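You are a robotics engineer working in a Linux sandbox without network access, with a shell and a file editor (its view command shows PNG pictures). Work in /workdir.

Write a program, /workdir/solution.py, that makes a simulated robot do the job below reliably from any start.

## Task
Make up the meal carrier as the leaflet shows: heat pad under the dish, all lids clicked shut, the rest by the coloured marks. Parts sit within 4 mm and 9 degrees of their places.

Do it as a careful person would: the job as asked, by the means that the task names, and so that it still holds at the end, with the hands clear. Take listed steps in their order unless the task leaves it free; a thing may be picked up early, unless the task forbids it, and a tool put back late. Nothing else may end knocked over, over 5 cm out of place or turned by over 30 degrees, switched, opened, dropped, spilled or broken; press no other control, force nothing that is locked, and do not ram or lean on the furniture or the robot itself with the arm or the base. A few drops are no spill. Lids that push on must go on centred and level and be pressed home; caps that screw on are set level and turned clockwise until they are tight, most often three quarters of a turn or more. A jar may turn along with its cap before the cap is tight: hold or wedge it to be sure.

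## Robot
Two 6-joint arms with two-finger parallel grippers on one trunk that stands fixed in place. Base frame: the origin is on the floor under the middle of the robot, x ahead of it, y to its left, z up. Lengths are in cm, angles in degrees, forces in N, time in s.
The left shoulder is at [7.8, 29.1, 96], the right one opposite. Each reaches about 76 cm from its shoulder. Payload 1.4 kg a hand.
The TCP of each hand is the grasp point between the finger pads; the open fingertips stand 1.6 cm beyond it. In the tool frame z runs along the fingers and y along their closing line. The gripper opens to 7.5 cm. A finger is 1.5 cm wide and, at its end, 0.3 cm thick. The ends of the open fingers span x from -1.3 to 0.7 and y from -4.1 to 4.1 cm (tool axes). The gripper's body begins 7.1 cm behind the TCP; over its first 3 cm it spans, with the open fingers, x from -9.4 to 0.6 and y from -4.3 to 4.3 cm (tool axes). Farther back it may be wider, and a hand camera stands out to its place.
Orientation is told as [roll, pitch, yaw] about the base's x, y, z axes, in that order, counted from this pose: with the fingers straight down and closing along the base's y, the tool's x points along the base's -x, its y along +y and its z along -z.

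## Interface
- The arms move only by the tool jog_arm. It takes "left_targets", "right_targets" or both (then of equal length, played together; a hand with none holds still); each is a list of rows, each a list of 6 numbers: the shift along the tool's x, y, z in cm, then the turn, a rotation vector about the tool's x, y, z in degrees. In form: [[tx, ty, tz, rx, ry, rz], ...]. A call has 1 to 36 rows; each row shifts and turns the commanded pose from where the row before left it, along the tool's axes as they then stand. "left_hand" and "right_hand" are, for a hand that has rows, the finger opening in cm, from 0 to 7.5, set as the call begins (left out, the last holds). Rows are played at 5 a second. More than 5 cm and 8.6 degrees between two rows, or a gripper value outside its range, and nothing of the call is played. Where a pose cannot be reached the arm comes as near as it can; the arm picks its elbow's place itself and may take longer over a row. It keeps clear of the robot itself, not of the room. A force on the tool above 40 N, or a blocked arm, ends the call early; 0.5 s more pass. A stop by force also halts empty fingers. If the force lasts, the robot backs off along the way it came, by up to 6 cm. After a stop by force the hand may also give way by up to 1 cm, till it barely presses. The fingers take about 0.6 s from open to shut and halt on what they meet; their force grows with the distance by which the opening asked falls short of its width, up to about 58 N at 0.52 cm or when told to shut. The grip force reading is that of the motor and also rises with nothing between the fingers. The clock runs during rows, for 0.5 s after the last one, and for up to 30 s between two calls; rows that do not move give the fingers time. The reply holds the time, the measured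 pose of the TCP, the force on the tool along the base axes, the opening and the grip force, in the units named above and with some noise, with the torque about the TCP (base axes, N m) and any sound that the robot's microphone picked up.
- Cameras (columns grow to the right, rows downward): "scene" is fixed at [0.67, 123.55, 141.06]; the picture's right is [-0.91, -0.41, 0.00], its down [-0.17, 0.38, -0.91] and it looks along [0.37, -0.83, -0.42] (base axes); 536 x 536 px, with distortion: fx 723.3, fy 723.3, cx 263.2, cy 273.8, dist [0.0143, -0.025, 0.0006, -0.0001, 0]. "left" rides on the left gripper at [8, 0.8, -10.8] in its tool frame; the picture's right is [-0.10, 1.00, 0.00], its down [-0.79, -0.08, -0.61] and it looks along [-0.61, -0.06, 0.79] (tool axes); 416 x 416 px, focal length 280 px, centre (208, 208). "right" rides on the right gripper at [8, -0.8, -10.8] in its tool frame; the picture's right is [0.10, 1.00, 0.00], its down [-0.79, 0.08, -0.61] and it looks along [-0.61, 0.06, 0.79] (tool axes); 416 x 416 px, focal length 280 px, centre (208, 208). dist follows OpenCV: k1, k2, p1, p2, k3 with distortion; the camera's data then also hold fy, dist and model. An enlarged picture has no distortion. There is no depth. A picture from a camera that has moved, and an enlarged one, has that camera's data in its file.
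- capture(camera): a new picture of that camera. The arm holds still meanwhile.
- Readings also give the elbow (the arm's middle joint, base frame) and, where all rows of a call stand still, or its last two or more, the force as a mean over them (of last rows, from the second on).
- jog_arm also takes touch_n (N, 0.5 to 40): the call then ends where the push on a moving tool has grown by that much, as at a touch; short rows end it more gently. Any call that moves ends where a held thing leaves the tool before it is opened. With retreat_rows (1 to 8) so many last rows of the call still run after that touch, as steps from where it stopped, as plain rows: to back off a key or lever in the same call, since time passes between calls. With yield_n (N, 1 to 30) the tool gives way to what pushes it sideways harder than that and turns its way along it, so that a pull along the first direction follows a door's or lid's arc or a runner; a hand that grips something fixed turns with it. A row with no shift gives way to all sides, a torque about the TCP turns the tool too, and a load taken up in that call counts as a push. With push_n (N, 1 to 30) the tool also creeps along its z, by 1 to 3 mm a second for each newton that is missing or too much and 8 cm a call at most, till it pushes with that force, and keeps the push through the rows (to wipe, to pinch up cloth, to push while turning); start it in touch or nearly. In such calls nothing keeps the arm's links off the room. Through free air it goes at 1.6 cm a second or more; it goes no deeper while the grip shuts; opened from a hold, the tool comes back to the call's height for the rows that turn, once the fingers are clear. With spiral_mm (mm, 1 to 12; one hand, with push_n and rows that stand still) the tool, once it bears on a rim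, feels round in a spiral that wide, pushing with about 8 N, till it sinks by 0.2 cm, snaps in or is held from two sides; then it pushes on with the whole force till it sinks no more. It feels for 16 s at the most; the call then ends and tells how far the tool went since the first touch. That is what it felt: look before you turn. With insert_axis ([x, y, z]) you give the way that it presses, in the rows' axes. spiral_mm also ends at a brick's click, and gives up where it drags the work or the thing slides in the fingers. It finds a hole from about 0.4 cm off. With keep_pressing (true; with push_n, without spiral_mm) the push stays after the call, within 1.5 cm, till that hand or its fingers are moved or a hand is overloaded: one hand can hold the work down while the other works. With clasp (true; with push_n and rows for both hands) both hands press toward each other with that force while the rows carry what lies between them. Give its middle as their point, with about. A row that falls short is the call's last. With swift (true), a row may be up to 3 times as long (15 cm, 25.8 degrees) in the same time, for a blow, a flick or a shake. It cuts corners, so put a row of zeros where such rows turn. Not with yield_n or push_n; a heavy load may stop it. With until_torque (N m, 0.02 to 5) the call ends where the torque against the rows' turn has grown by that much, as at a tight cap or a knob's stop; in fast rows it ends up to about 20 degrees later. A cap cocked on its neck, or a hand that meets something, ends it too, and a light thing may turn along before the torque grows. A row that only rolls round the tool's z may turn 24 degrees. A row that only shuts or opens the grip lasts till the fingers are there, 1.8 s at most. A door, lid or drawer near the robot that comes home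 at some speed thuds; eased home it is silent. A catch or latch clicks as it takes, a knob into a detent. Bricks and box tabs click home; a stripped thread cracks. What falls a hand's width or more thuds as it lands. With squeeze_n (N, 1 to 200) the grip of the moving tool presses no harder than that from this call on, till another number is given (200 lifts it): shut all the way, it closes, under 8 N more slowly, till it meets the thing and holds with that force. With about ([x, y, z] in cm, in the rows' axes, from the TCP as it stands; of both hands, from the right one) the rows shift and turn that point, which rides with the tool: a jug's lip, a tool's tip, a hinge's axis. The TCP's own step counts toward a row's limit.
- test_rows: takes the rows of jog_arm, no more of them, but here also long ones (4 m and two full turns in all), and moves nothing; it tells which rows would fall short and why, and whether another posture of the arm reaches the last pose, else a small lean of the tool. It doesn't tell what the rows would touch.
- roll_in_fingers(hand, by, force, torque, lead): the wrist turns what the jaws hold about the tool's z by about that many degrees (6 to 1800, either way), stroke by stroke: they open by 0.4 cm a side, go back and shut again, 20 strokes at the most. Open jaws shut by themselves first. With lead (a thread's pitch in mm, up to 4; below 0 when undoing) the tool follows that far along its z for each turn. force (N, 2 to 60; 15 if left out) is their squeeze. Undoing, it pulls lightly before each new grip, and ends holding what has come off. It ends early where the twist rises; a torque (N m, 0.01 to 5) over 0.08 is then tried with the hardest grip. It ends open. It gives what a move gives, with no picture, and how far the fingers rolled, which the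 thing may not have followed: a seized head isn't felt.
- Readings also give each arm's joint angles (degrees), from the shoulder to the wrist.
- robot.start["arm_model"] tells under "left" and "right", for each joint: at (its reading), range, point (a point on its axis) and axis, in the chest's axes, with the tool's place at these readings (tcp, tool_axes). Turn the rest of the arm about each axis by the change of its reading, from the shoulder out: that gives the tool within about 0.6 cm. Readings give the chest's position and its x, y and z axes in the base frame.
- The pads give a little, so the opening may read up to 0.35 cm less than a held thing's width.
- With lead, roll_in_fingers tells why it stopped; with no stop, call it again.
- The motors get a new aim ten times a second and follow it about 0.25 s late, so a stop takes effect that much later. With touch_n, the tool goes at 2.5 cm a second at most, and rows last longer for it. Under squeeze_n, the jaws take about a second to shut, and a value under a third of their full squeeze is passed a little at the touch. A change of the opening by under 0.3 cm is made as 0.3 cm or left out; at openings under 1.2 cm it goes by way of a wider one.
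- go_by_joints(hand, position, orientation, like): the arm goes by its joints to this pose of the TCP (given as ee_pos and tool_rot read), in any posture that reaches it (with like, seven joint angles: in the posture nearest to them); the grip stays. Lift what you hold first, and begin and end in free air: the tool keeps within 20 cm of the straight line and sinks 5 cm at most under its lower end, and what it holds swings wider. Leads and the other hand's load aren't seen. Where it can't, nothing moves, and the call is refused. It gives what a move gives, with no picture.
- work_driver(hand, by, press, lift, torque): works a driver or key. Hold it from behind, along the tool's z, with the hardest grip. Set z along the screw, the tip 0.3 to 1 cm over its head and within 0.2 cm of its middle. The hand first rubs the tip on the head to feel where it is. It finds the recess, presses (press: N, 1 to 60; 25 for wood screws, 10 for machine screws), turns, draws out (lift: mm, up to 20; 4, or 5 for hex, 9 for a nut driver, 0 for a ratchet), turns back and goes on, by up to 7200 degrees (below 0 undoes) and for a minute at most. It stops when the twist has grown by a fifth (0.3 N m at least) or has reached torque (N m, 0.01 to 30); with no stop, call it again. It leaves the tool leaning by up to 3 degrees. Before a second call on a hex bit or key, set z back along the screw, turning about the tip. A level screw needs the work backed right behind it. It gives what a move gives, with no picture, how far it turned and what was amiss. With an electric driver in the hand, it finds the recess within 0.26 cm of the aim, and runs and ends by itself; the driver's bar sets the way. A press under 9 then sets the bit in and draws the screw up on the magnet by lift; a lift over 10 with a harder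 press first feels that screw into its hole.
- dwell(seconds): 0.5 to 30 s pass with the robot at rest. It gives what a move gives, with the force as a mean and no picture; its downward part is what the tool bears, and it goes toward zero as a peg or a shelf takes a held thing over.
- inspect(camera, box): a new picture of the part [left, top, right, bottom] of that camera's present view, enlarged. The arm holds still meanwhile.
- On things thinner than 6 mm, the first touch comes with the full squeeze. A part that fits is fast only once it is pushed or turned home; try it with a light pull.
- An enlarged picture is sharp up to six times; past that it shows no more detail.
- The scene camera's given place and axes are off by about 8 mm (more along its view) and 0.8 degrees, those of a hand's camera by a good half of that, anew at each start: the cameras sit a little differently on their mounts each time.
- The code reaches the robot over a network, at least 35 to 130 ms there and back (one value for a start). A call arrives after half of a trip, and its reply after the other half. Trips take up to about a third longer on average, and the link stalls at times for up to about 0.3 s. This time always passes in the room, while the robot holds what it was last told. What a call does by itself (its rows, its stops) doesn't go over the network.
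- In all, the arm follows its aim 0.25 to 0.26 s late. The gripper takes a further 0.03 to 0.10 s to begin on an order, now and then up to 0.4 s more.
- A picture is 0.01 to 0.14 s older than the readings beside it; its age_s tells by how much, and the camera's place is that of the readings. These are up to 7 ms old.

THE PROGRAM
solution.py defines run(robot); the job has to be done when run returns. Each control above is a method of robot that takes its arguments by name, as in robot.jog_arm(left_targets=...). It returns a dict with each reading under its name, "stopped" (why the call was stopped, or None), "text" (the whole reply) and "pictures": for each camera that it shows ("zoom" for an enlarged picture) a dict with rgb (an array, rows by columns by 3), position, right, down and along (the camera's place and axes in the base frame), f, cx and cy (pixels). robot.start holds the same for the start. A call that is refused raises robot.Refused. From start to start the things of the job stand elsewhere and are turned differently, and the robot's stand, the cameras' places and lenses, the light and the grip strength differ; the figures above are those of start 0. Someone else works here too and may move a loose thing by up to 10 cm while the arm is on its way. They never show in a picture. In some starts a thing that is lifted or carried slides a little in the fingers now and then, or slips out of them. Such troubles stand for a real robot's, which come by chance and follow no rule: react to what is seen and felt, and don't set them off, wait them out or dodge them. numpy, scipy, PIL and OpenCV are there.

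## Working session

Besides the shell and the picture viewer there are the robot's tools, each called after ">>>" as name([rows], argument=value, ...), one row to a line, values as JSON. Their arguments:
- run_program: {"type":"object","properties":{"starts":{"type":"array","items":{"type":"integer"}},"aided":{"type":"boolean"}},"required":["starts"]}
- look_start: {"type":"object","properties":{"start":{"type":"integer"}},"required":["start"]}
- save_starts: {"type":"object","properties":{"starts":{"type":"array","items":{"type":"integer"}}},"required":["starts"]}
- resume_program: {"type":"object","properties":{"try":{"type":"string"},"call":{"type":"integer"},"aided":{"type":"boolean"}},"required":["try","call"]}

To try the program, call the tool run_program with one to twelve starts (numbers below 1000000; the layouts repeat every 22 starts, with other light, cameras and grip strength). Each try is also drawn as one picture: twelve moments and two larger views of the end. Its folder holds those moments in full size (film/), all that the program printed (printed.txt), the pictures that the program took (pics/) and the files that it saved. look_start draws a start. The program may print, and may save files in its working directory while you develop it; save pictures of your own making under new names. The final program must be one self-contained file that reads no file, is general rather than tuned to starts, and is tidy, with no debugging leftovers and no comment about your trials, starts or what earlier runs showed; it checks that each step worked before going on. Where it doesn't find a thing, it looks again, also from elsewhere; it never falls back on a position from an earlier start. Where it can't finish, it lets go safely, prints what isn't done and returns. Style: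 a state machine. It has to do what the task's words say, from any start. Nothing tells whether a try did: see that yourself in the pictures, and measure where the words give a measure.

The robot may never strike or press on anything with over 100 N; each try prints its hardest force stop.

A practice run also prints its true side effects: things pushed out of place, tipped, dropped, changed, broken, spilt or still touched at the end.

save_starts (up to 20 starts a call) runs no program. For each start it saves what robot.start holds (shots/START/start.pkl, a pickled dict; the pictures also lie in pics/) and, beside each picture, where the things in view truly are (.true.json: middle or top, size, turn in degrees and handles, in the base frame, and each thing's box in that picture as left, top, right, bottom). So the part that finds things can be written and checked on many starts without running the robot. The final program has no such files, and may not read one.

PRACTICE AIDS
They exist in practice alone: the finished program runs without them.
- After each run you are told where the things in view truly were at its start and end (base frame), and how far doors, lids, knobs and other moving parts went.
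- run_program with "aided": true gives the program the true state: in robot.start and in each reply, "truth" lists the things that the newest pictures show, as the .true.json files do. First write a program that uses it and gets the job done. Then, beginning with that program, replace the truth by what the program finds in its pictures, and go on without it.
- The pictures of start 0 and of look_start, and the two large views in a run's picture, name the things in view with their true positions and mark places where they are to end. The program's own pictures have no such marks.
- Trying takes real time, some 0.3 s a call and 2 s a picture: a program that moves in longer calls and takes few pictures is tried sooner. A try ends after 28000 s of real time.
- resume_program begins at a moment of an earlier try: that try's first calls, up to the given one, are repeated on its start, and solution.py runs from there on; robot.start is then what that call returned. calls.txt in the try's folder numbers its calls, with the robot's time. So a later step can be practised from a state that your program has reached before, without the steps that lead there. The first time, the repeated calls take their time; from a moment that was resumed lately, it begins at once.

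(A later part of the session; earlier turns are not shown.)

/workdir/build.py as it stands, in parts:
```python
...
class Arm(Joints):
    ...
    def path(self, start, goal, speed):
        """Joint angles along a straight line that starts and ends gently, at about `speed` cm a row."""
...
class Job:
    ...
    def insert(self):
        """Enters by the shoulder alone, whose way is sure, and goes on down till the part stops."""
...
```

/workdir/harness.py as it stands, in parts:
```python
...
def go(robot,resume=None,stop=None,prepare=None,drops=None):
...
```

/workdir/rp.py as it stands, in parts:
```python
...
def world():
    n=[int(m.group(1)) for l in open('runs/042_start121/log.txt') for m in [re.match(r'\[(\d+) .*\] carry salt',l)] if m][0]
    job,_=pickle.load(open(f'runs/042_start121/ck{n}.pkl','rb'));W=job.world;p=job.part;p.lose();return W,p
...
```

```bash
cd /workdir && cp -r src src_v10 && cat > lidonly.py <<'E'
import sys;sys.path.insert(0,'/workdir')
import harness
def stop(job,name):
    return job.surveyed and all(p.done for p in job.world.parts[:3])
def run(robot): harness.go(robot,stop=stop)
E
cp lidonly.py solution.py; cat src/e_joints.py; grep -n RETRY_SHIFTS build.py
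```

```text
SHOULDER, ELBOW, WRIST = 1, 2, [3, 4, 5]


class Interrupted(Exception):
    """The robot has stopped a move: the hand met something, or lost what it held."""


class Joints:
    """Drives one arm by its joint angles and makes up for their friction.

    A joint at rest stays put while its command is within a band, `sag` +- `friction` from its reading.
    """
    BACKLASH = np.array([0.13, 0, 0, 0, 0, 0])
    STIFFNESS = np.array([1.4, 1.4, 1.4, 0.17, 0.17, 0.17])  # N m a degree

    def __init__(self, robot, hand):
        self.robot, self.hand = robot, hand
        self.kin = Kinematics(robot.start["arm_model"][hand], np.array(robot.start["chest position"]))
        self.sag = self.unloaded_sag = np.array([0, 0.05, -0.7, 0.35, 0, 0])
        self.friction = np.array([0.35, 1.75, 1.0, 1.15, 1.15, 0.9])
        self.sag_doubt = np.full(6, 0.3)
        self.breakaway = {1: np.full(6, 0.2), -1: np.full(6, 0.2)}
        self.q = self.kin.backward(read_pose(robot.start, hand))
        self.sliding = np.zeros(6), np.zeros(6)
        self.heard = ""
        self.take(robot.start)
        self.command, self.commanded_pose = self.motors, self.kin.forward(self.motors)

    def take(self, reply):
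        """Keeps the readings of a reply; the TCP's place refines the rounded joint angles."""
        q = self.kin.angles(reply[self.hand + "_joint angles"])
        weight = np.array([100, 100, 100, 25, 25, 25])
        a = slopes(self.kin.forward, q) * weight[:, None]
        miss = difference(read_pose(reply, self.hand), self.kin.forward(q)) * weight
        self.note(q + np.linalg.solve(a.T @ a + np.eye(6) * 1000, a.T @ miss))
        self.width = reply[self.hand + "_grip_width"]
        self.force = np.array(reply.get(self.hand + "_mean force", reply[self.hand + "_ft_force"]))

    def note(self, motors):
        self.motors = motors
        self.q = np.clip(self.q, motors - self.BACKLASH, motors + self.BACKLASH)

    def relaxed(self, q, command):
        """The command in the middle of each joint's band; a joint with backlash keeps its command."""
        return np.where(self.BACKLASH > 0, command, q + self.sag)

    def steps(self, start, goal):
        """Commands from one to another that are at most a row apart."""
        step = difference(self.kin.forward(goal), self.kin.forward(start))
        if np.linalg.norm(step[:3]) < 4.8 and np.linalg.norm(step[3:]) < 8.3:
            return [goal]
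        return self.steps(start, (start + goal) / 2) + self.steps((start + goal) / 2, goal)

    def row_to(self, command):
        """The next row. The robot takes rows to two decimals, so the rounding is made and kept track of here."""
        row = difference(inverse(self.commanded_pose) @ self.kin.forward(command), np.eye(4)).round(2)
        self.command, self.commanded_pose = command, self.commanded_pose @ nudged(np.eye(4), row)
        return row.tolist()

    def play(self, commands, grip=None, **options):
        """Plays the commanded joint angles, one a row, or more rows where the step is too long."""
        commands = [self.command] + [self.kin.limited(command, 0.5) for command in commands]
        commands = [step for start, goal in zip(commands, commands[1:]) for step in self.steps(start, goal)]
        if grip is not None:
            options[self.hand + "_hand"] = float(np.clip(grip, 0, OPEN))
        for first in range(0, len(commands), 36):
            rows = [self.row_to(command) for command in commands[first:first + 36]]
            reply = self.robot.jog_arm(**{self.hand + "_targets": rows}, **options)
            self.take(reply)
            self.heard += reply["text"]
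            if reply["stopped"] or "out of reach" in reply["text"]:
                self.back_off(0.8 if reply["stopped"] else 0)
                raise Interrupted(reply["stopped"] or "a pose was out of reach")

    def stay(self, rows, **options):
        self.play([self.command] * rows, **options)

    def shut(self, squeeze):
        """Closes the fingers on a thing, whose weight will then change the sag."""
        for _ in range(6):
            before = self.width
            self.stay(1, grip=0, squeeze_n=squeeze)
            if before - self.width < 0.05:
                break
        self.unloaded_sag, self.sag_doubt = self.sag, self.sag_doubt + [0, 0.4, 0.4, 0.3, 0.1, 0.1]

    def release(self, opening):
        self.sag, self.sag_doubt = self.unloaded_sag, self.sag_doubt + 0.1
        self.play([self.relaxed(self.q, self.command)] * 3, grip=opening)

    def back_off(self, height):
        """After a call that has changed the robot's commanded pose: rises, and makes that pose known again."""
        start = self.kin.forward(self.motors)
        row = (0.75 * start[2, :3]).tolist() + [0, 0, 0]
        for _ in range(10):
            if self.kin.forward(self.motors)[2, 3] >= start[2, 3] + height:
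                break
            self.take(self.robot.jog_arm(**{self.hand + "_targets": [row] * 2}))
        command = self.kin.limited(self.motors + self.sag, 0.5)
        pose = self.kin.forward(command)
        angles = Rotation.from_matrix((pose @ FINGERS_DOWN)[:3, :3]).as_euler("xyz", degrees=True)
        with contextlib.suppress(self.robot.Refused):
            self.take(self.robot.go_by_joints(hand=self.hand, position=pose[:3, 3].tolist(),
                                              orientation=angles.tolist(), like=self.kin.reading(command)))
        self.command, self.commanded_pose = command, pose

    def follow(self, path, learn=True, **options):
        """Moves the links through the joint angles of the path; each motor leads by its friction."""
        commands, way, run, anchor = [], np.zeros(6), np.zeros(6), self.q
        start, lead = self.q, self.command - self.q
        for q in path:
            step = np.where(np.abs(q - anchor) > 0.06, q - anchor, 0)
            turned = (step != 0) & (np.sign(step) != way)
            way = np.where(turned, np.sign(step), way)
            run = np.where(turned, 0, run) + np.abs(step)
            lead = np.where(turned, self.sag + way * (self.friction + self.BACKLASH), lead)
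            if not commands:
                commands.append(anchor + lead)
            commands.append(q + lead)
            anchor = anchor + step
        last = commands[-1]
        self.play(commands + [last] * 2 + [self.relaxed(path[-1], last)], **options)
        self.sag_doubt = np.hypot(self.sag_doubt, 0.004 * np.linalg.norm(path[-1] - start))
        self.sliding = last - self.motors, way * (run > 0.35)
        if learn:
            self.learn()

    def learn(self):
        """Corrects the bands of the joints that were sliding at the end of the last move."""
        lag, way = self.sliding
        miss = np.clip(lag - self.sag - way * self.friction, -0.6 - 2 * self.sag_doubt, 0.6 + 2 * self.sag_doubt)
        variance = np.minimum(self.sag_doubt ** 2 + 0.02, 0.5)
        gain = np.abs(way) * variance / (variance + 0.08)
        self.sag = self.sag + gain * miss
        self.friction = np.clip(self.friction + 0.3 * way * (1 - gain) * miss, 0.15, 3)
        self.sag_doubt = np.sqrt(variance * (1 - gain))

    def tap(self, step):
        """Makes a very small step: the command leaves the band for a moment only."""
        way = np.sign(step) * (np.abs(step) > 0.06)
        start, middle = self.q, self.relaxed(self.q + step * np.abs(way), self.command)
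        breakaway = np.where(way > 0, self.breakaway[1], self.breakaway[-1])
        pulse = self.relaxed(start, self.command) + way * (self.friction + breakaway + np.abs(step) / 0.8)
        self.play([pulse, pulse, middle, middle])
        went = (self.q - start) * way
        short = np.where(went < 0.03, np.maximum(np.abs(step), 0.3), np.abs(step) - went)
        for sign, values in self.breakaway.items():
            values += 0.7 * np.clip(short, -0.5, 0.5) * (way == sign)

1652:RETRY_SHIFTS = [(0, 0), (0, 0.1), (0, 0), (0, -0.1), (0.1, 0), (-0.1, 0), (0, 0), (0, -0.2), (0, 0.2),
1821:        self.goal = shift(*RETRY_SHIFTS[part.misses % len(RETRY_SHIFTS)]) @ goal
```

>>> run_program(starts=[133,152,153,148], aided=false)

```text
start 133: the program ran to its end; ended at 367 s after 217 calls; force stops 0; side effects: none; picture: runs/049_start133/film.png
truly, at the start (base frame, cm): meal carrier middle [48.2, 16.0, 77.8], turned -91.0 degrees; heat pad middle [60.3, 43.7, 77.2], turned -91.0 degrees; dinner dish middle [39.6, 44.1, 78.7], turned -91.0 degrees; finger roll middle [58.7, 56.1, 78.4], turned -91.0 degrees; easy grip fork middle [43.3, 58.8, 77.4], turned -1.0 degrees; easy grip spoon middle [43.2, 53.6, 77.4], turned -1.0 degrees; soup pot middle [45.4, -17.0, 78.9], turned -91.0 degrees; pea pot middle [45.3, -25.3, 78.9], turned -91.0 degrees; custard pot middle [45.5, -8.7, 78.9], turned -91.0 degrees; feeding cup middle [53.6, -25.4, 80.4], turned -91.0 degrees; drinking straw middle [61.0, -26.2, 83.1], turned -91.0 degrees; butter portion middle [53.0, -8.1, 77.3], turned -91.0 degrees; jam portion middle [59.8, -8.2, 77.3], turned -91.0 degrees; little salt pot middle [56.9, -12.3, 78.6], turned -91.0 degrees; little pepper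 pot middle [61.0, -15.4, 78.6], turned -91.0 degrees; diet peg middle [61.1, -20.7, 78.3], turned -91.0 degrees
truly, at the end (base frame, cm): meal carrier middle [48.2, 16.0, 77.8], turned -91.0 degrees; dinner dish middle [47.4, 26.1, 80.5], turned -91.0 degrees; finger roll middle [58.7, 56.1, 78.4], turned -91.0 degrees; easy grip fork middle [43.3, 58.8, 77.4], turned -1.0 degrees; easy grip spoon middle [43.2, 53.6, 77.4], turned -1.0 degrees; soup pot middle [45.4, -17.0, 78.9], turned -91.0 degrees; pea pot middle [45.3, -25.3, 78.9], turned -91.0 degrees; custard pot middle [45.5, -8.7, 78.9], turned -91.0 degrees; feeding cup middle [53.6, -25.4, 80.4], turned -91.0 degrees; butter portion middle [53.0, -8.1, 77.3], turned -91.0 degrees; jam portion middle [59.8, -8.2, 77.3], turned -91.0 degrees; little pepper pot middle [61.0, -15.4, 78.6], turned -91.0 degrees; dish lid middle [47.4, 26.1, 83.6], turned 90.0 degrees; snap lid middle [37.2, -8.6, 77.0], turned -91.0 degrees; snap lid middle [37.1, -16.9, 77.0], turned -91.0 degrees; snap lid middle [37.0, -25.2, 77.0], turned -91.0 degrees
END 217 366.9 484 tries 11100000000000000000 not done 17 []

start 152: the program ran to its end; ended at 505 s after 296 calls; force stops 0; side effects: none; picture: runs/049_start152/film.png
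truly, at the start (base frame, cm): meal carrier middle [51.8, 5.4, 77.8], turned -91.0 degrees; heat pad middle [63.8, 33.1, 77.2], turned -91.0 degrees; dinner dish middle [43.1, 33.5, 78.7], turned -91.0 degrees; finger roll middle [62.2, 45.5, 78.4], turned -91.0 degrees; easy grip fork middle [46.8, 48.2, 77.4], turned -1.0 degrees; easy grip spoon middle [46.7, 43.0, 77.4], turned -1.0 degrees; soup pot middle [48.9, -27.6, 78.9], turned -91.0 degrees; pea pot middle [48.8, -35.9, 78.9], turned -91.0 degrees; custard pot middle [49.0, -19.3, 78.9], turned -91.0 degrees; feeding cup middle [57.1, -36.0, 80.4], turned -91.0 degrees; drinking straw middle [64.5, -36.8, 83.1], turned -91.0 degrees; butter portion middle [56.5, -18.7, 77.3], turned -91.0 degrees; jam portion middle [63.3, -18.8, 77.3], turned -91.0 degrees; little salt pot middle [60.4, -22.9, 78.6], turned -91.0 degrees; little pepper pot middle [64.6, -26.0, 78.6], turned -91.0 degrees; diet peg middle [64.6, -31.3, 78.3], turned -91.0 degrees
truly, at the end (base frame, cm): meal carrier middle [51.8, 5.4, 77.8], turned -91.0 degrees; dinner dish middle [51.0, 15.7, 80.5], turned -91.0 degrees; finger roll middle [62.2, 45.5, 78.4], turned -91.0 degrees; easy grip fork middle [46.8, 48.2, 77.4], turned -1.0 degrees; easy grip spoon middle [46.7, 43.0, 77.4], turned -1.0 degrees; soup pot middle [48.9, -27.6, 78.9], turned -91.0 degrees; pea pot middle [48.8, -35.9, 78.9], turned -91.0 degrees; custard pot middle [49.0, -19.3, 78.9], turned -91.0 degrees; feeding cup middle [57.1, -36.0, 80.4], turned -91.0 degrees; drinking straw middle [64.5, -36.8, 83.1], turned -91.0 degrees; butter portion middle [56.5, -18.7, 77.3], turned -91.0 degrees; jam portion middle [63.3, -18.8, 77.3], turned -91.0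 degrees; little salt pot middle [60.4, -22.9, 78.6], turned -91.0 degrees; little pepper pot middle [64.6, -26.0, 78.6], turned -91.0 degrees; dish lid middle [51.0, 15.7, 83.6], turned 89.0 degrees; snap lid middle [40.7, -19.2, 77.0], turned -91.0 degrees
END 296 505.1 650 tries 11200000000000000000 not done 17 []

start 153: the program ran to its end; ended at 309 s after 164 calls; force stops 0; side effects: none; picture: runs/049_start153/film.png
truly, at the start (base frame, cm): meal carrier middle [51.8, 5.4, 77.8], turned -91.0 degrees; heat pad middle [63.8, 33.1, 77.2], turned -91.0 degrees; dinner dish middle [43.1, 33.5, 78.7], turned -91.0 degrees; finger roll middle [62.2, 45.5, 78.4], turned -91.0 degrees; easy grip fork middle [46.8, 48.2, 77.4], turned -1.0 degrees; easy grip spoon middle [46.7, 43.0, 77.4], turned -1.0 degrees; soup pot middle [48.9, -27.6, 78.9], turned -91.0 degrees; pea pot middle [48.8, -35.9, 78.9], turned -91.0 degrees; custard pot middle [49.0, -19.3, 78.9], turned -91.0 degrees; feeding cup middle [57.1, -36.0, 80.4], turned -91.0 degrees; drinking straw middle [64.5, -36.8, 83.1], turned -91.0 degrees; butter portion middle [56.5, -18.7, 77.3], turned -91.0 degrees; jam portion middle [63.3, -18.8, 77.3], turned -91.0 degrees; little salt pot middle [60.4, -22.9, 78.6], turned -91.0 degrees; little pepper pot middle [64.6, -26.0, 78.6], turned -91.0 degrees; diet peg middle [64.6, -31.3, 78.3], turned -91.0 degrees
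truly, at the end (base frame, cm): meal carrier middle [51.8, 5.4, 77.8], turned -91.0 degrees; dinner dish middle [50.9, 15.7, 80.5], turned -91.0 degrees; finger roll middle [62.2, 45.5, 78.4], turned -91.0 degrees; easy grip fork middle [46.8, 48.2, 77.4], turned -1.0 degrees; easy grip spoon middle [46.7, 43.0, 77.4], turned -1.0 degrees; soup pot middle [48.9, -27.6, 78.9], turned -91.0 degrees; pea pot middle [48.8, -35.9, 78.9], turned -91.0 degrees; custard pot middle [49.0, -19.3, 78.9], turned -91.0 degrees; feeding cup middle [57.1, -36.0, 80.4], turned -91.0 degrees; drinking straw middle [64.5, -36.8, 83.1], turned -91.0 degrees; butter portion middle [56.5, -18.7, 77.3], turned -91.0 degrees; jam portion middle [63.3, -18.8, 77.3], turned -91.0 degrees; little salt pot middle [60.4, -22.9, 78.6], turned -91.0 degrees; little pepper pot middle [64.6, -26.0, 78.6], turned -91.0 degrees; diet peg middle [64.6, -31.3, 78.3], turned -91.0 degrees; dish lid middle [50.9, 15.7, 83.6], turned 90.0 degrees
END 164 308.4 376 tries 11100000000000000000 not done 17 []

start 148: the program ran to its end; ended at 311 s after 165 calls; force stops 0; side effects: none; picture: runs/049_start148/film.png
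truly, at the start (base frame, cm): meal carrier middle [51.8, 5.4, 77.8], turned -91.0 degrees; heat pad middle [63.8, 33.1, 77.2], turned -91.0 degrees; dinner dish middle [43.1, 33.5, 78.7], turned -91.0 degrees; finger roll middle [62.2, 45.5, 78.4], turned -91.0 degrees; easy grip fork middle [46.8, 48.2, 77.4], turned -1.0 degrees; easy grip spoon middle [46.7, 43.0, 77.4], turned -1.0 degrees; soup pot middle [48.9, -27.6, 78.9], turned -91.0 degrees; pea pot middle [48.8, -35.9, 78.9], turned -91.0 degrees; custard pot middle [49.0, -19.3, 78.9], turned -91.0 degrees; feeding cup middle [57.1, -36.0, 80.4], turned -91.0 degrees; drinking straw middle [64.5, -36.8, 83.1], turned -91.0 degrees; butter portion middle [56.5, -18.7, 77.3], turned -91.0 degrees; jam portion middle [63.3, -18.8, 77.3], turned -91.0 degrees; little salt pot middle [60.4, -22.9, 78.6], turned -91.0 degrees; little pepper pot middle [64.6, -26.0, 78.6], turned -91.0 degrees; diet peg middle [64.6, -31.3, 78.3], turned -91.0 degrees
truly, at the end (base frame, cm): meal carrier middle [51.8, 5.4, 77.8], turned -91.0 degrees; dinner dish middle [51.0, 15.8, 80.5], turned -91.0 degrees; finger roll middle [62.2, 45.5, 78.4], turned -91.0 degrees; easy grip fork middle [46.8, 48.2, 77.4], turned -1.0 degrees; easy grip spoon middle [46.7, 43.0, 77.4], turned -1.0 degrees; soup pot middle [48.9, -27.6, 78.9], turned -91.0 degrees; pea pot middle [48.8, -35.9, 78.9], turned -91.0 degrees; custard pot middle [49.0, -19.3, 78.9], turned -91.0 degrees; feeding cup middle [57.1, -36.0, 80.4], turned -91.0 degrees; drinking straw middle [64.5, -36.8, 83.1], turned -91.0 degrees; butter portion middle [56.5, -18.7, 77.3], turned -91.0 degrees; jam portion middle [63.3, -18.8, 77.3], turned -91.0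 degrees; little salt pot middle [60.4, -22.9, 78.6], turned -91.0 degrees; little pepper pot middle [64.6, -26.0, 78.6], turned -91.0 degrees; diet peg middle [64.6, -31.3, 78.3], turned -91.0 degrees; dish lid middle [51.0, 15.8, 83.6], turned 89.0 degrees
END 165 310.3 385 tries 11100000000000000000 not done 17 []
```

```bash
cd /workdir && cp final_048.py solution.py; n=$(grep -n '== dish lid try 1' runs/049_start152/log.txt | cut -d: -f1); tail -n +$n runs/049_start152/log.txt | sed 's/ sag .*//; s/ r=[0-9]*//; s/  */ /g; s/\[ /[/g; s/ \]/]/g' | cut -c1-170 | grep -v '^ *fit@[0-9]* carrier' | head -230
```

```text
== dish lid try 1 left cost 1.82 tilt 15 src lean 0 twist 0 lean 0 depth 0.7
[138 t=246] approach dish lid
 fit@140 dish lid 161/183 d [-0.05 0.04 -0.04 0.05 -0.17 -0.07] at [2.23 28.1 -3.25] lean 0.1
[140 t=252] grasp dish lid
 settle 0 calls [-0.05 -0.05 -0.18] -> [0.01 -0.04 -0.18 -0.08 0.32 -0.01]
[143 t=257] lift dish lid
 fit@145 dish lid 101/121 d [-0.02 -0.07 0.01 0.11 0.63 0.05] at [1.92 28.05 -1.32] lean 1.5
[145 t=260] carry dish lid
[147 t=271] aim dish lid
 fit@148 dish lid 167/243 d [-0.03 -0.03 -0.05 -0.42 0.41 0.02] at [-0.8 10.38 5.64] lean 0.5
 fit@148 dish 122/135 d [-0.01 0.03 -0. -0.01 0.1 -0.15] at [-0.96 10.31 -1.41] lean 0.3
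 settle 1 calls [-0.14 -0.07 -2.5] -> [0.06 -0.01 -0.53 0.2 0.2 -0.06]
 fit@151 dish lid 174/242 d [-0.01 0.01 -0.03 -0.28 -0.46 0.01] at [-0.85 10.22 3.61] lean 0.5
 fit@151 dish 29/31 d [0. 0. 0. 0. 0. 0.06] at [-0.96 10.31 -1.41] lean 0.3
 settle 0 calls [-0.09 0.08 -0.47] -> [0.03 0.04 -0.47 0.47 0.65 0.03]
[152 t=274] insert dish lid
 creep from [-0.09 -0.04 0.8] to [-0.03 0.01 0.7] z 2.99 F [1. 0. 0.]
[156 t=282] back_out dish lid
 rise 1.35 -> [-0.05 -0.02 1.61] F [9. -3. 1.] w 1.33
[157 t=284] carry dish lid
[158 t=286] aim dish lid
 fit@159 dish lid 166/247 d [0. 0.08 0.04 0.09 0.54 -0.17] at [-0.89 10.31 5.83] lean 0.7
 fit@159 dish 124/138 d [-0. 0.02 0. 0.06 0.09 -0.23] at [-0.96 10.34 -1.41] lean 0.4
 settle 7 calls [-0.04 0.09 -2.69] -> [0.01 -0. -0.53 0.34 -0.27 -0.]
 fit@168 dish lid 163/242 d [-0. -0.07 -0.03 -0.24 -0.4 0.23] at [-0.77 10.22 3.62] lean 0.4
 fit@168 dish 30/31 d [0.01 -0.01 0. 0. -0. 0.02] at [-0.95 10.33 -1.41] lean 0.4
 settle 3 calls [-0.16 0.17 -0.48] -> [-0.05 0. -0.5 0.28 0.3 -0.02]
[172 t=302] insert dish lid
 creep from [0.02 0.02 0.8] to [-0.08 0.01 0.59] z 2.92 F [10. -4. 3.]
 creep from [-0.08 0.01 0.76] to [-0.1 0.02 0.73] z 2.89 F [4. -2. 3.]
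[177 t=311] back_out dish lid
 rise 1.45 -> [-0.11 0.03 1.37] F [1. -1. -1.] w 1.33
[178 t=314] carry dish lid
[179 t=316] aim dish lid
 fit@180 dish lid 176/246 d [-0.03 0.05 0.01 -0.08 1.01 -0.25] at [-0.11 10.06 6.62] lean 1.1
 fit@180 dish 135/156 d [-0.02 -0.01 -0.01 -0.01 -0.02 0.06] at [-0.97 10.32 -1.41] lean 0.4
 settle 2 calls [-0.85 0.21 -3.48] -> [-0.06 0.06 -0.64 0.45 0.69 0.02]
 fit@184 dish lid 181/248 d [0. -0.02 -0.01 -0.13 -0.04 0.06] at [-0.7 10.09 3.74] lean 0.7
 fit@184 dish 52/58 d [0.01 0. -0. -0. -0.01 -0.01] at [-0.97 10.32 -1.42] lean 0.4
 settle 1 calls [-0.25 0.18 -0.6] -> [0.02 -0.03 -0.61 0.14 0.55 -0.02]
[186 t=322] insert dish lid
[189 t=327] back_out dish lid
 rise 1.03 -> [-0.13 0.04 1.14] F [-2. 2. -3.] w 1.33
[190 t=329] carry dish lid
[191 t=332] aim dish lid
 fit@192 dish lid 174/247 d [0. 0.02 0.02 -0.02 0.1 -0.12] at [-0.97 10.1 5.85] lean 0.5
 fit@192 dish 127/138 d [-0.01 -0. 0. 0.02 0.08 0.03] at [-0.97 10.32 -1.41] lean 0.5
 settle 2 calls [0.03 0.08 -2.7] -> [0.04 -0.02 -0.41 -0.01 -0.34 -0.05]
 fit@196 dish lid 175/246 d [-0. -0.02 -0.01 -0.04 -0.35 0.17] at [-0.85 10.02 3.53] lean 0.3
 fit@196 dish 52/54 d [0. 0. -0. -0.01 -0.01 -0.03] at [-0.97 10.32 -1.41] lean 0.4
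 settle 1 calls [-0.08 0.16 -0.39] -> [0.05 0. -0.4 -0.27 0.06 -0.06]
[198 t=338] insert dish lid
 creep from [-0.03 0.02 0.8] to [-0.05 -0.01 0.74] z 3.10 F [6. -2. 4.]
[202 t=346] back_out dish lid
 rise 1.24 -> [-0.05 0.03 1.4] F [9. -4. 2.] w 1.33
[203 t=348] carry dish lid
[204 t=350] aim dish lid
 fit@205 dish lid 167/247 d [-0. 0.01 0.01 -0.01 0.23 -0.04] at [-0.77 10.16 5.75] lean 0.3
 fit@205 dish 120/136 d [-0. -0.01 0. -0.01 0.01 0.05] at [-0.97 10.31 -1.41] lean 0.4
 settle 1 calls [-0.07 0.11 -2.6] -> [-0.02 -0.05 -0.48 -0.01 0.32 -0.06]
 fit@208 dish lid 178/246 d [-0. -0.07 -0.01 -0.29 -0.38 -0.05] at [-0.64 10.16 3.61] lean 0.6
 fit@208 dish 37/38 d [0. 0. 0. 0.01 -0. 0.03] at [-0.97 10.32 -1.41] lean 0.4
 settle 1 calls [-0.2 0.11 -0.46] -> [0.03 -0.03 -0.46 0.14 0.58 -0.02]
[210 t=355] insert dish lid
 creep from [0.02 -0. 0.8] to [-0.01 0. 0.76] z 3.11 F [2. -2. 1.]
[214 t=362] back_out dish lid
 rise 1.24 -> [-0.04 0.03 1.38] F [5. -2. -1.] w 1.33
[215 t=364] carry dish lid
[216 t=367] aim dish lid
 fit@217 dish lid 174/247 d [0.01 0.06 0. 0.26 0.53 -0.04] at [-0.84 10.36 5.94] lean 0.4
 fit@217 dish 127/140 d [0. -0.01 -0. -0.01 -0. -0.] at [-0.97 10.3 -1.41] lean 0.4
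 settle 2 calls [-0.2 -0.1 -2.8] -> [-0.06 0.12 -0.65 0.5 0.07 0.07]
 fit@221 dish lid 177/247 d [-0. -0.01 -0.01 0.01 -0.16 0.1] at [-0.77 10.03 3.79] lean 0.4
 fit@221 dish 55/60 d [0. 0. -0. 0. -0.01 -0.02] at [-0.96 10.31 -1.41] lean 0.4
 settle 3 calls [-0.26 0.24 -0.65] -> [0.03 0.01 -0.22 -0.3 -0.33 0.08]
[225 t=376] insert dish lid
 creep from [-0.03 -0.05 0.8] to [0.07 -0.01 0.65] z 2.93 F [1. -1. 1.]
[229 t=383] back_out dish lid
 rise 1.41 -> [-0.04 0.03 1.35] F [4. -1. -1.] w 1.33
[230 t=385] put_back dish lid
 creep from [-0.18 0.11 1.6] to [0.1 0.04 0.07] z -2.13 F [-6. 0. -2.]
 creep from [0.1 0.04 1.41] to [0.22 0.05 0.34] z -3.21 F [2. -1. -0.]
[234 t=401] let_go dish lid
 rise 3.83 -> [0.02 -0.01 3.7] F [-0. -0. -2.] w 2.92
[236 t=405] lost dish lid
[236 t=405] find dish lid
== dish lid try 2 left cost 1.83 tilt 15 src lean 0 twist 0 lean 0 depth 0.7
[242 t=415] approach dish lid
 fit@244 dish lid 157/182 d [-0.05 -0.02 -0.03 0.04 -0.04 -0.13] at [2.39 28.14 -3.25] lean 0.2
[244 t=423] grasp dish lid
 settle 1 calls [0.23 0.03 0.11] -> [0.01 0.04 0.1 0.08 0.11 -0.5]
[248 t=429] lift dish lid
 fit@250 dish lid 99/116 d [-0.03 -0.01 0.02 0.17 -0.25 0.36] at [2.21 28.06 -0.97] lean 0.2
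[250 t=432] carry dish lid
[252 t=443] aim dish lid
 fit@253 dish lid 163/230 d [-0.05 -0.04 -0.06 -0.7 -0.9 -0.22] at [-1.21 10.26 5.47] lean 0.3
 fit@253 dish 124/134 d [0.03 0.01 -0. 0.05 -0.03 0.09] at [-0.93 10.32 -1.42] lean 0.4
 settle 1 calls [0.3 0.05 -2.34] -> [0.02 -0.08 -0.5 -0.08 0.29 -0.24]
 fit@256 dish lid 158/230 d [0.01 0.02 -0. -0.17 0.07 0.3] at [-0.76 10.28 3.63] lean 0.1
 fit@256 dish 30/32 d [-0. -0. 0. 0. -0. -0.01] at [-0.93 10.32 -1.42] lean 0.4
 settle 1 calls [-0.15 0.02 -0.5] -> [0.02 -0.01 -0.51 0.18 0.34 -0.26]
[258 t=448] insert dish lid
 creep from [-0.04 0.01 0.8] to [-0.04 -0.03 0.76] z 3.09 F [5. -1. 3.]
[262 t=455] back_out dish lid
 rise 1.24 -> [-0. -0.01 1.18] F [-2. 2. -2.] w 1.33
[263 t=457] carry dish lid
[264 t=459] aim dish lid
 fit@265 dish lid 161/230 d [-0. 0.08 0.02 0.14 0.7 -0.21] at [-0.84 10.07 5.65] lean 1.2
 fit@265 dish 128/139 d [-0.01 -0.03 0.01 -0.03 0.01 -0.] at [-0.95 10.29 -1.41] lean 0.4
 settle 2 calls [-0.1 0. -2.51] -> [-0.08 0.02 -0.37 -0.16 0.04 -0.07]
 fit@269 dish lid 164/231 d [-0. -0.02 -0.01 -0.11 -0.27 0.16] at [-0.73 9.93 3.5] lean 0.3
 fit@269 dish 53/57 d [0. -0. -0. -0. -0.01 -0.02] at [-0.95 10.29 -1.41] lean 0.4
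 settle 2 calls [-0.22 0.14 -0.36] -> [-0.04 -0.01 -0.38 -0.37 0.34 0.06]
[272 t=467] insert dish lid
 creep from [0.06 -0. 0.8] to [0.03 -0.04 0.72] z 3.14 F [9. -2. 4.]
[276 t=474] back_out dish lid
 rise 1.21 -> [0.09 -0.04 1.39] F [5. -1. 0.] w 1.33
[277 t=476] carry dish lid
[278 t=479] aim dish lid
 fit@279 dish lid 173/231 d [-0.01 0.01 0.01 -0.15 0.62 -0.18] at [-0.99 10.35 5.65] lean 1.2
 fit@279 dish 128/138 d [-0.02 -0.04 0. -0.01 0.02 0.07] at [-0.97 10.25 -1.41] lean 0.4
 settle 3 calls [0.04 0.11 -2.51] -> [-0.01 0.03 -0.4 -0.11 -0. -0.16]
 fit@284 dish lid 158/232 d [-0.01 -0.05 -0.02 -0.12 -0.47 0.37] at [-0.79 10.37 3.49] lean 0.2
 fit@284 dish 27/28 d [0.01 -0.01 0. 0. -0. -0.01] at [-0.96 10.24 -1.41] lean 0.4
 settle 2 calls [-0.17 0.08 -0.35] -> [-0.02 0.01 -0.36 -0.07 0.49 0.04]
[287 t=488] insert dish lid
 creep from [-0.14 0.01 0.55] to [-0.03 -0.03 0.4] z 2.56 F [5. -1. 2.]
 creep from [-0.03 -0.03 0.4] to [0.02 -0.05 0.38] z 2.53 F [5. -0. 3.]
[290 t=493] press dish lid
 ! 292 None ['heard: snap']
[292 t=502] release dish lid
 rise 3.23 -> [0.07 -0.06 3.48] F [0. 0. 1.] w 2.15
[294 t=505] check dish lid
 fit@295 dish lid 274/375 d [0.04 -0.13 0. -0.48 -0.46 0.] at [-0.91 10.32 2.46] lean 0.3
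 fit@295 dish lid 283/375 d [0.06 -0.04 0.05 -0.75 -0.65 -0.18] at [-0.91 10.31 2.47] lean 0.5
END 296 505.1 650 tries 11200000000000000000 not done 17
```

```bash
cd /workdir && cp final_048.py solution.py && cmp solution.py runs/048_start148/solution.py && echo same && sed -n 1,40p solution.py && grep -n -i -E 'open\(|import |pickle|truth|debug|trial|TODO' solution.py
```

```text
same
"""Makes up the meal carrier as its leaflet shows.

Lengths are in cm and angles in degrees. Poses are 4 x 4 matrices. The world
frame is the carrier's: origin in the middle of its top, x away from the robot,
y to the left, z up.
"""
import contextlib
import copy
import itertools
import math
from functools import cached_property, lru_cache

import cv2
import numpy as np
from scipy.ndimage import gaussian_filter1d
from scipy.spatial.transform import Rotation


# ---------------------------------------------------------------- poses

def shift(x=0.0, y=0.0, z=0.0):
    pose = np.eye(4)
    pose[:3, 3] = x, y, z
    return pose


def turn(axis, degrees):
    i, j = {"x": (1, 2), "y": (2, 0), "z": (0, 1)}[axis]
    cos, sin = math.cos(math.radians(degrees)), math.sin(math.radians(degrees))
    pose = np.eye(4)
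    pose[i, i], pose[i, j], pose[j, i], pose[j, j] = cos, -sin, sin, cos
    return pose


def inverse(pose):
    result = np.eye(4)
    result[:3, :3] = pose[:3, :3].T
    result[:3, 3] = -pose[:3, :3].T @ pose[:3, 3]
    return result

7:import contextlib
8:import copy
9:import itertools
10:import math
11:from functools import cached_property, lru_cache
13:import cv2
14:import numpy as np
15:from scipy.ndimage import gaussian_filter1d
16:from scipy.spatial.transform import Rotation
```

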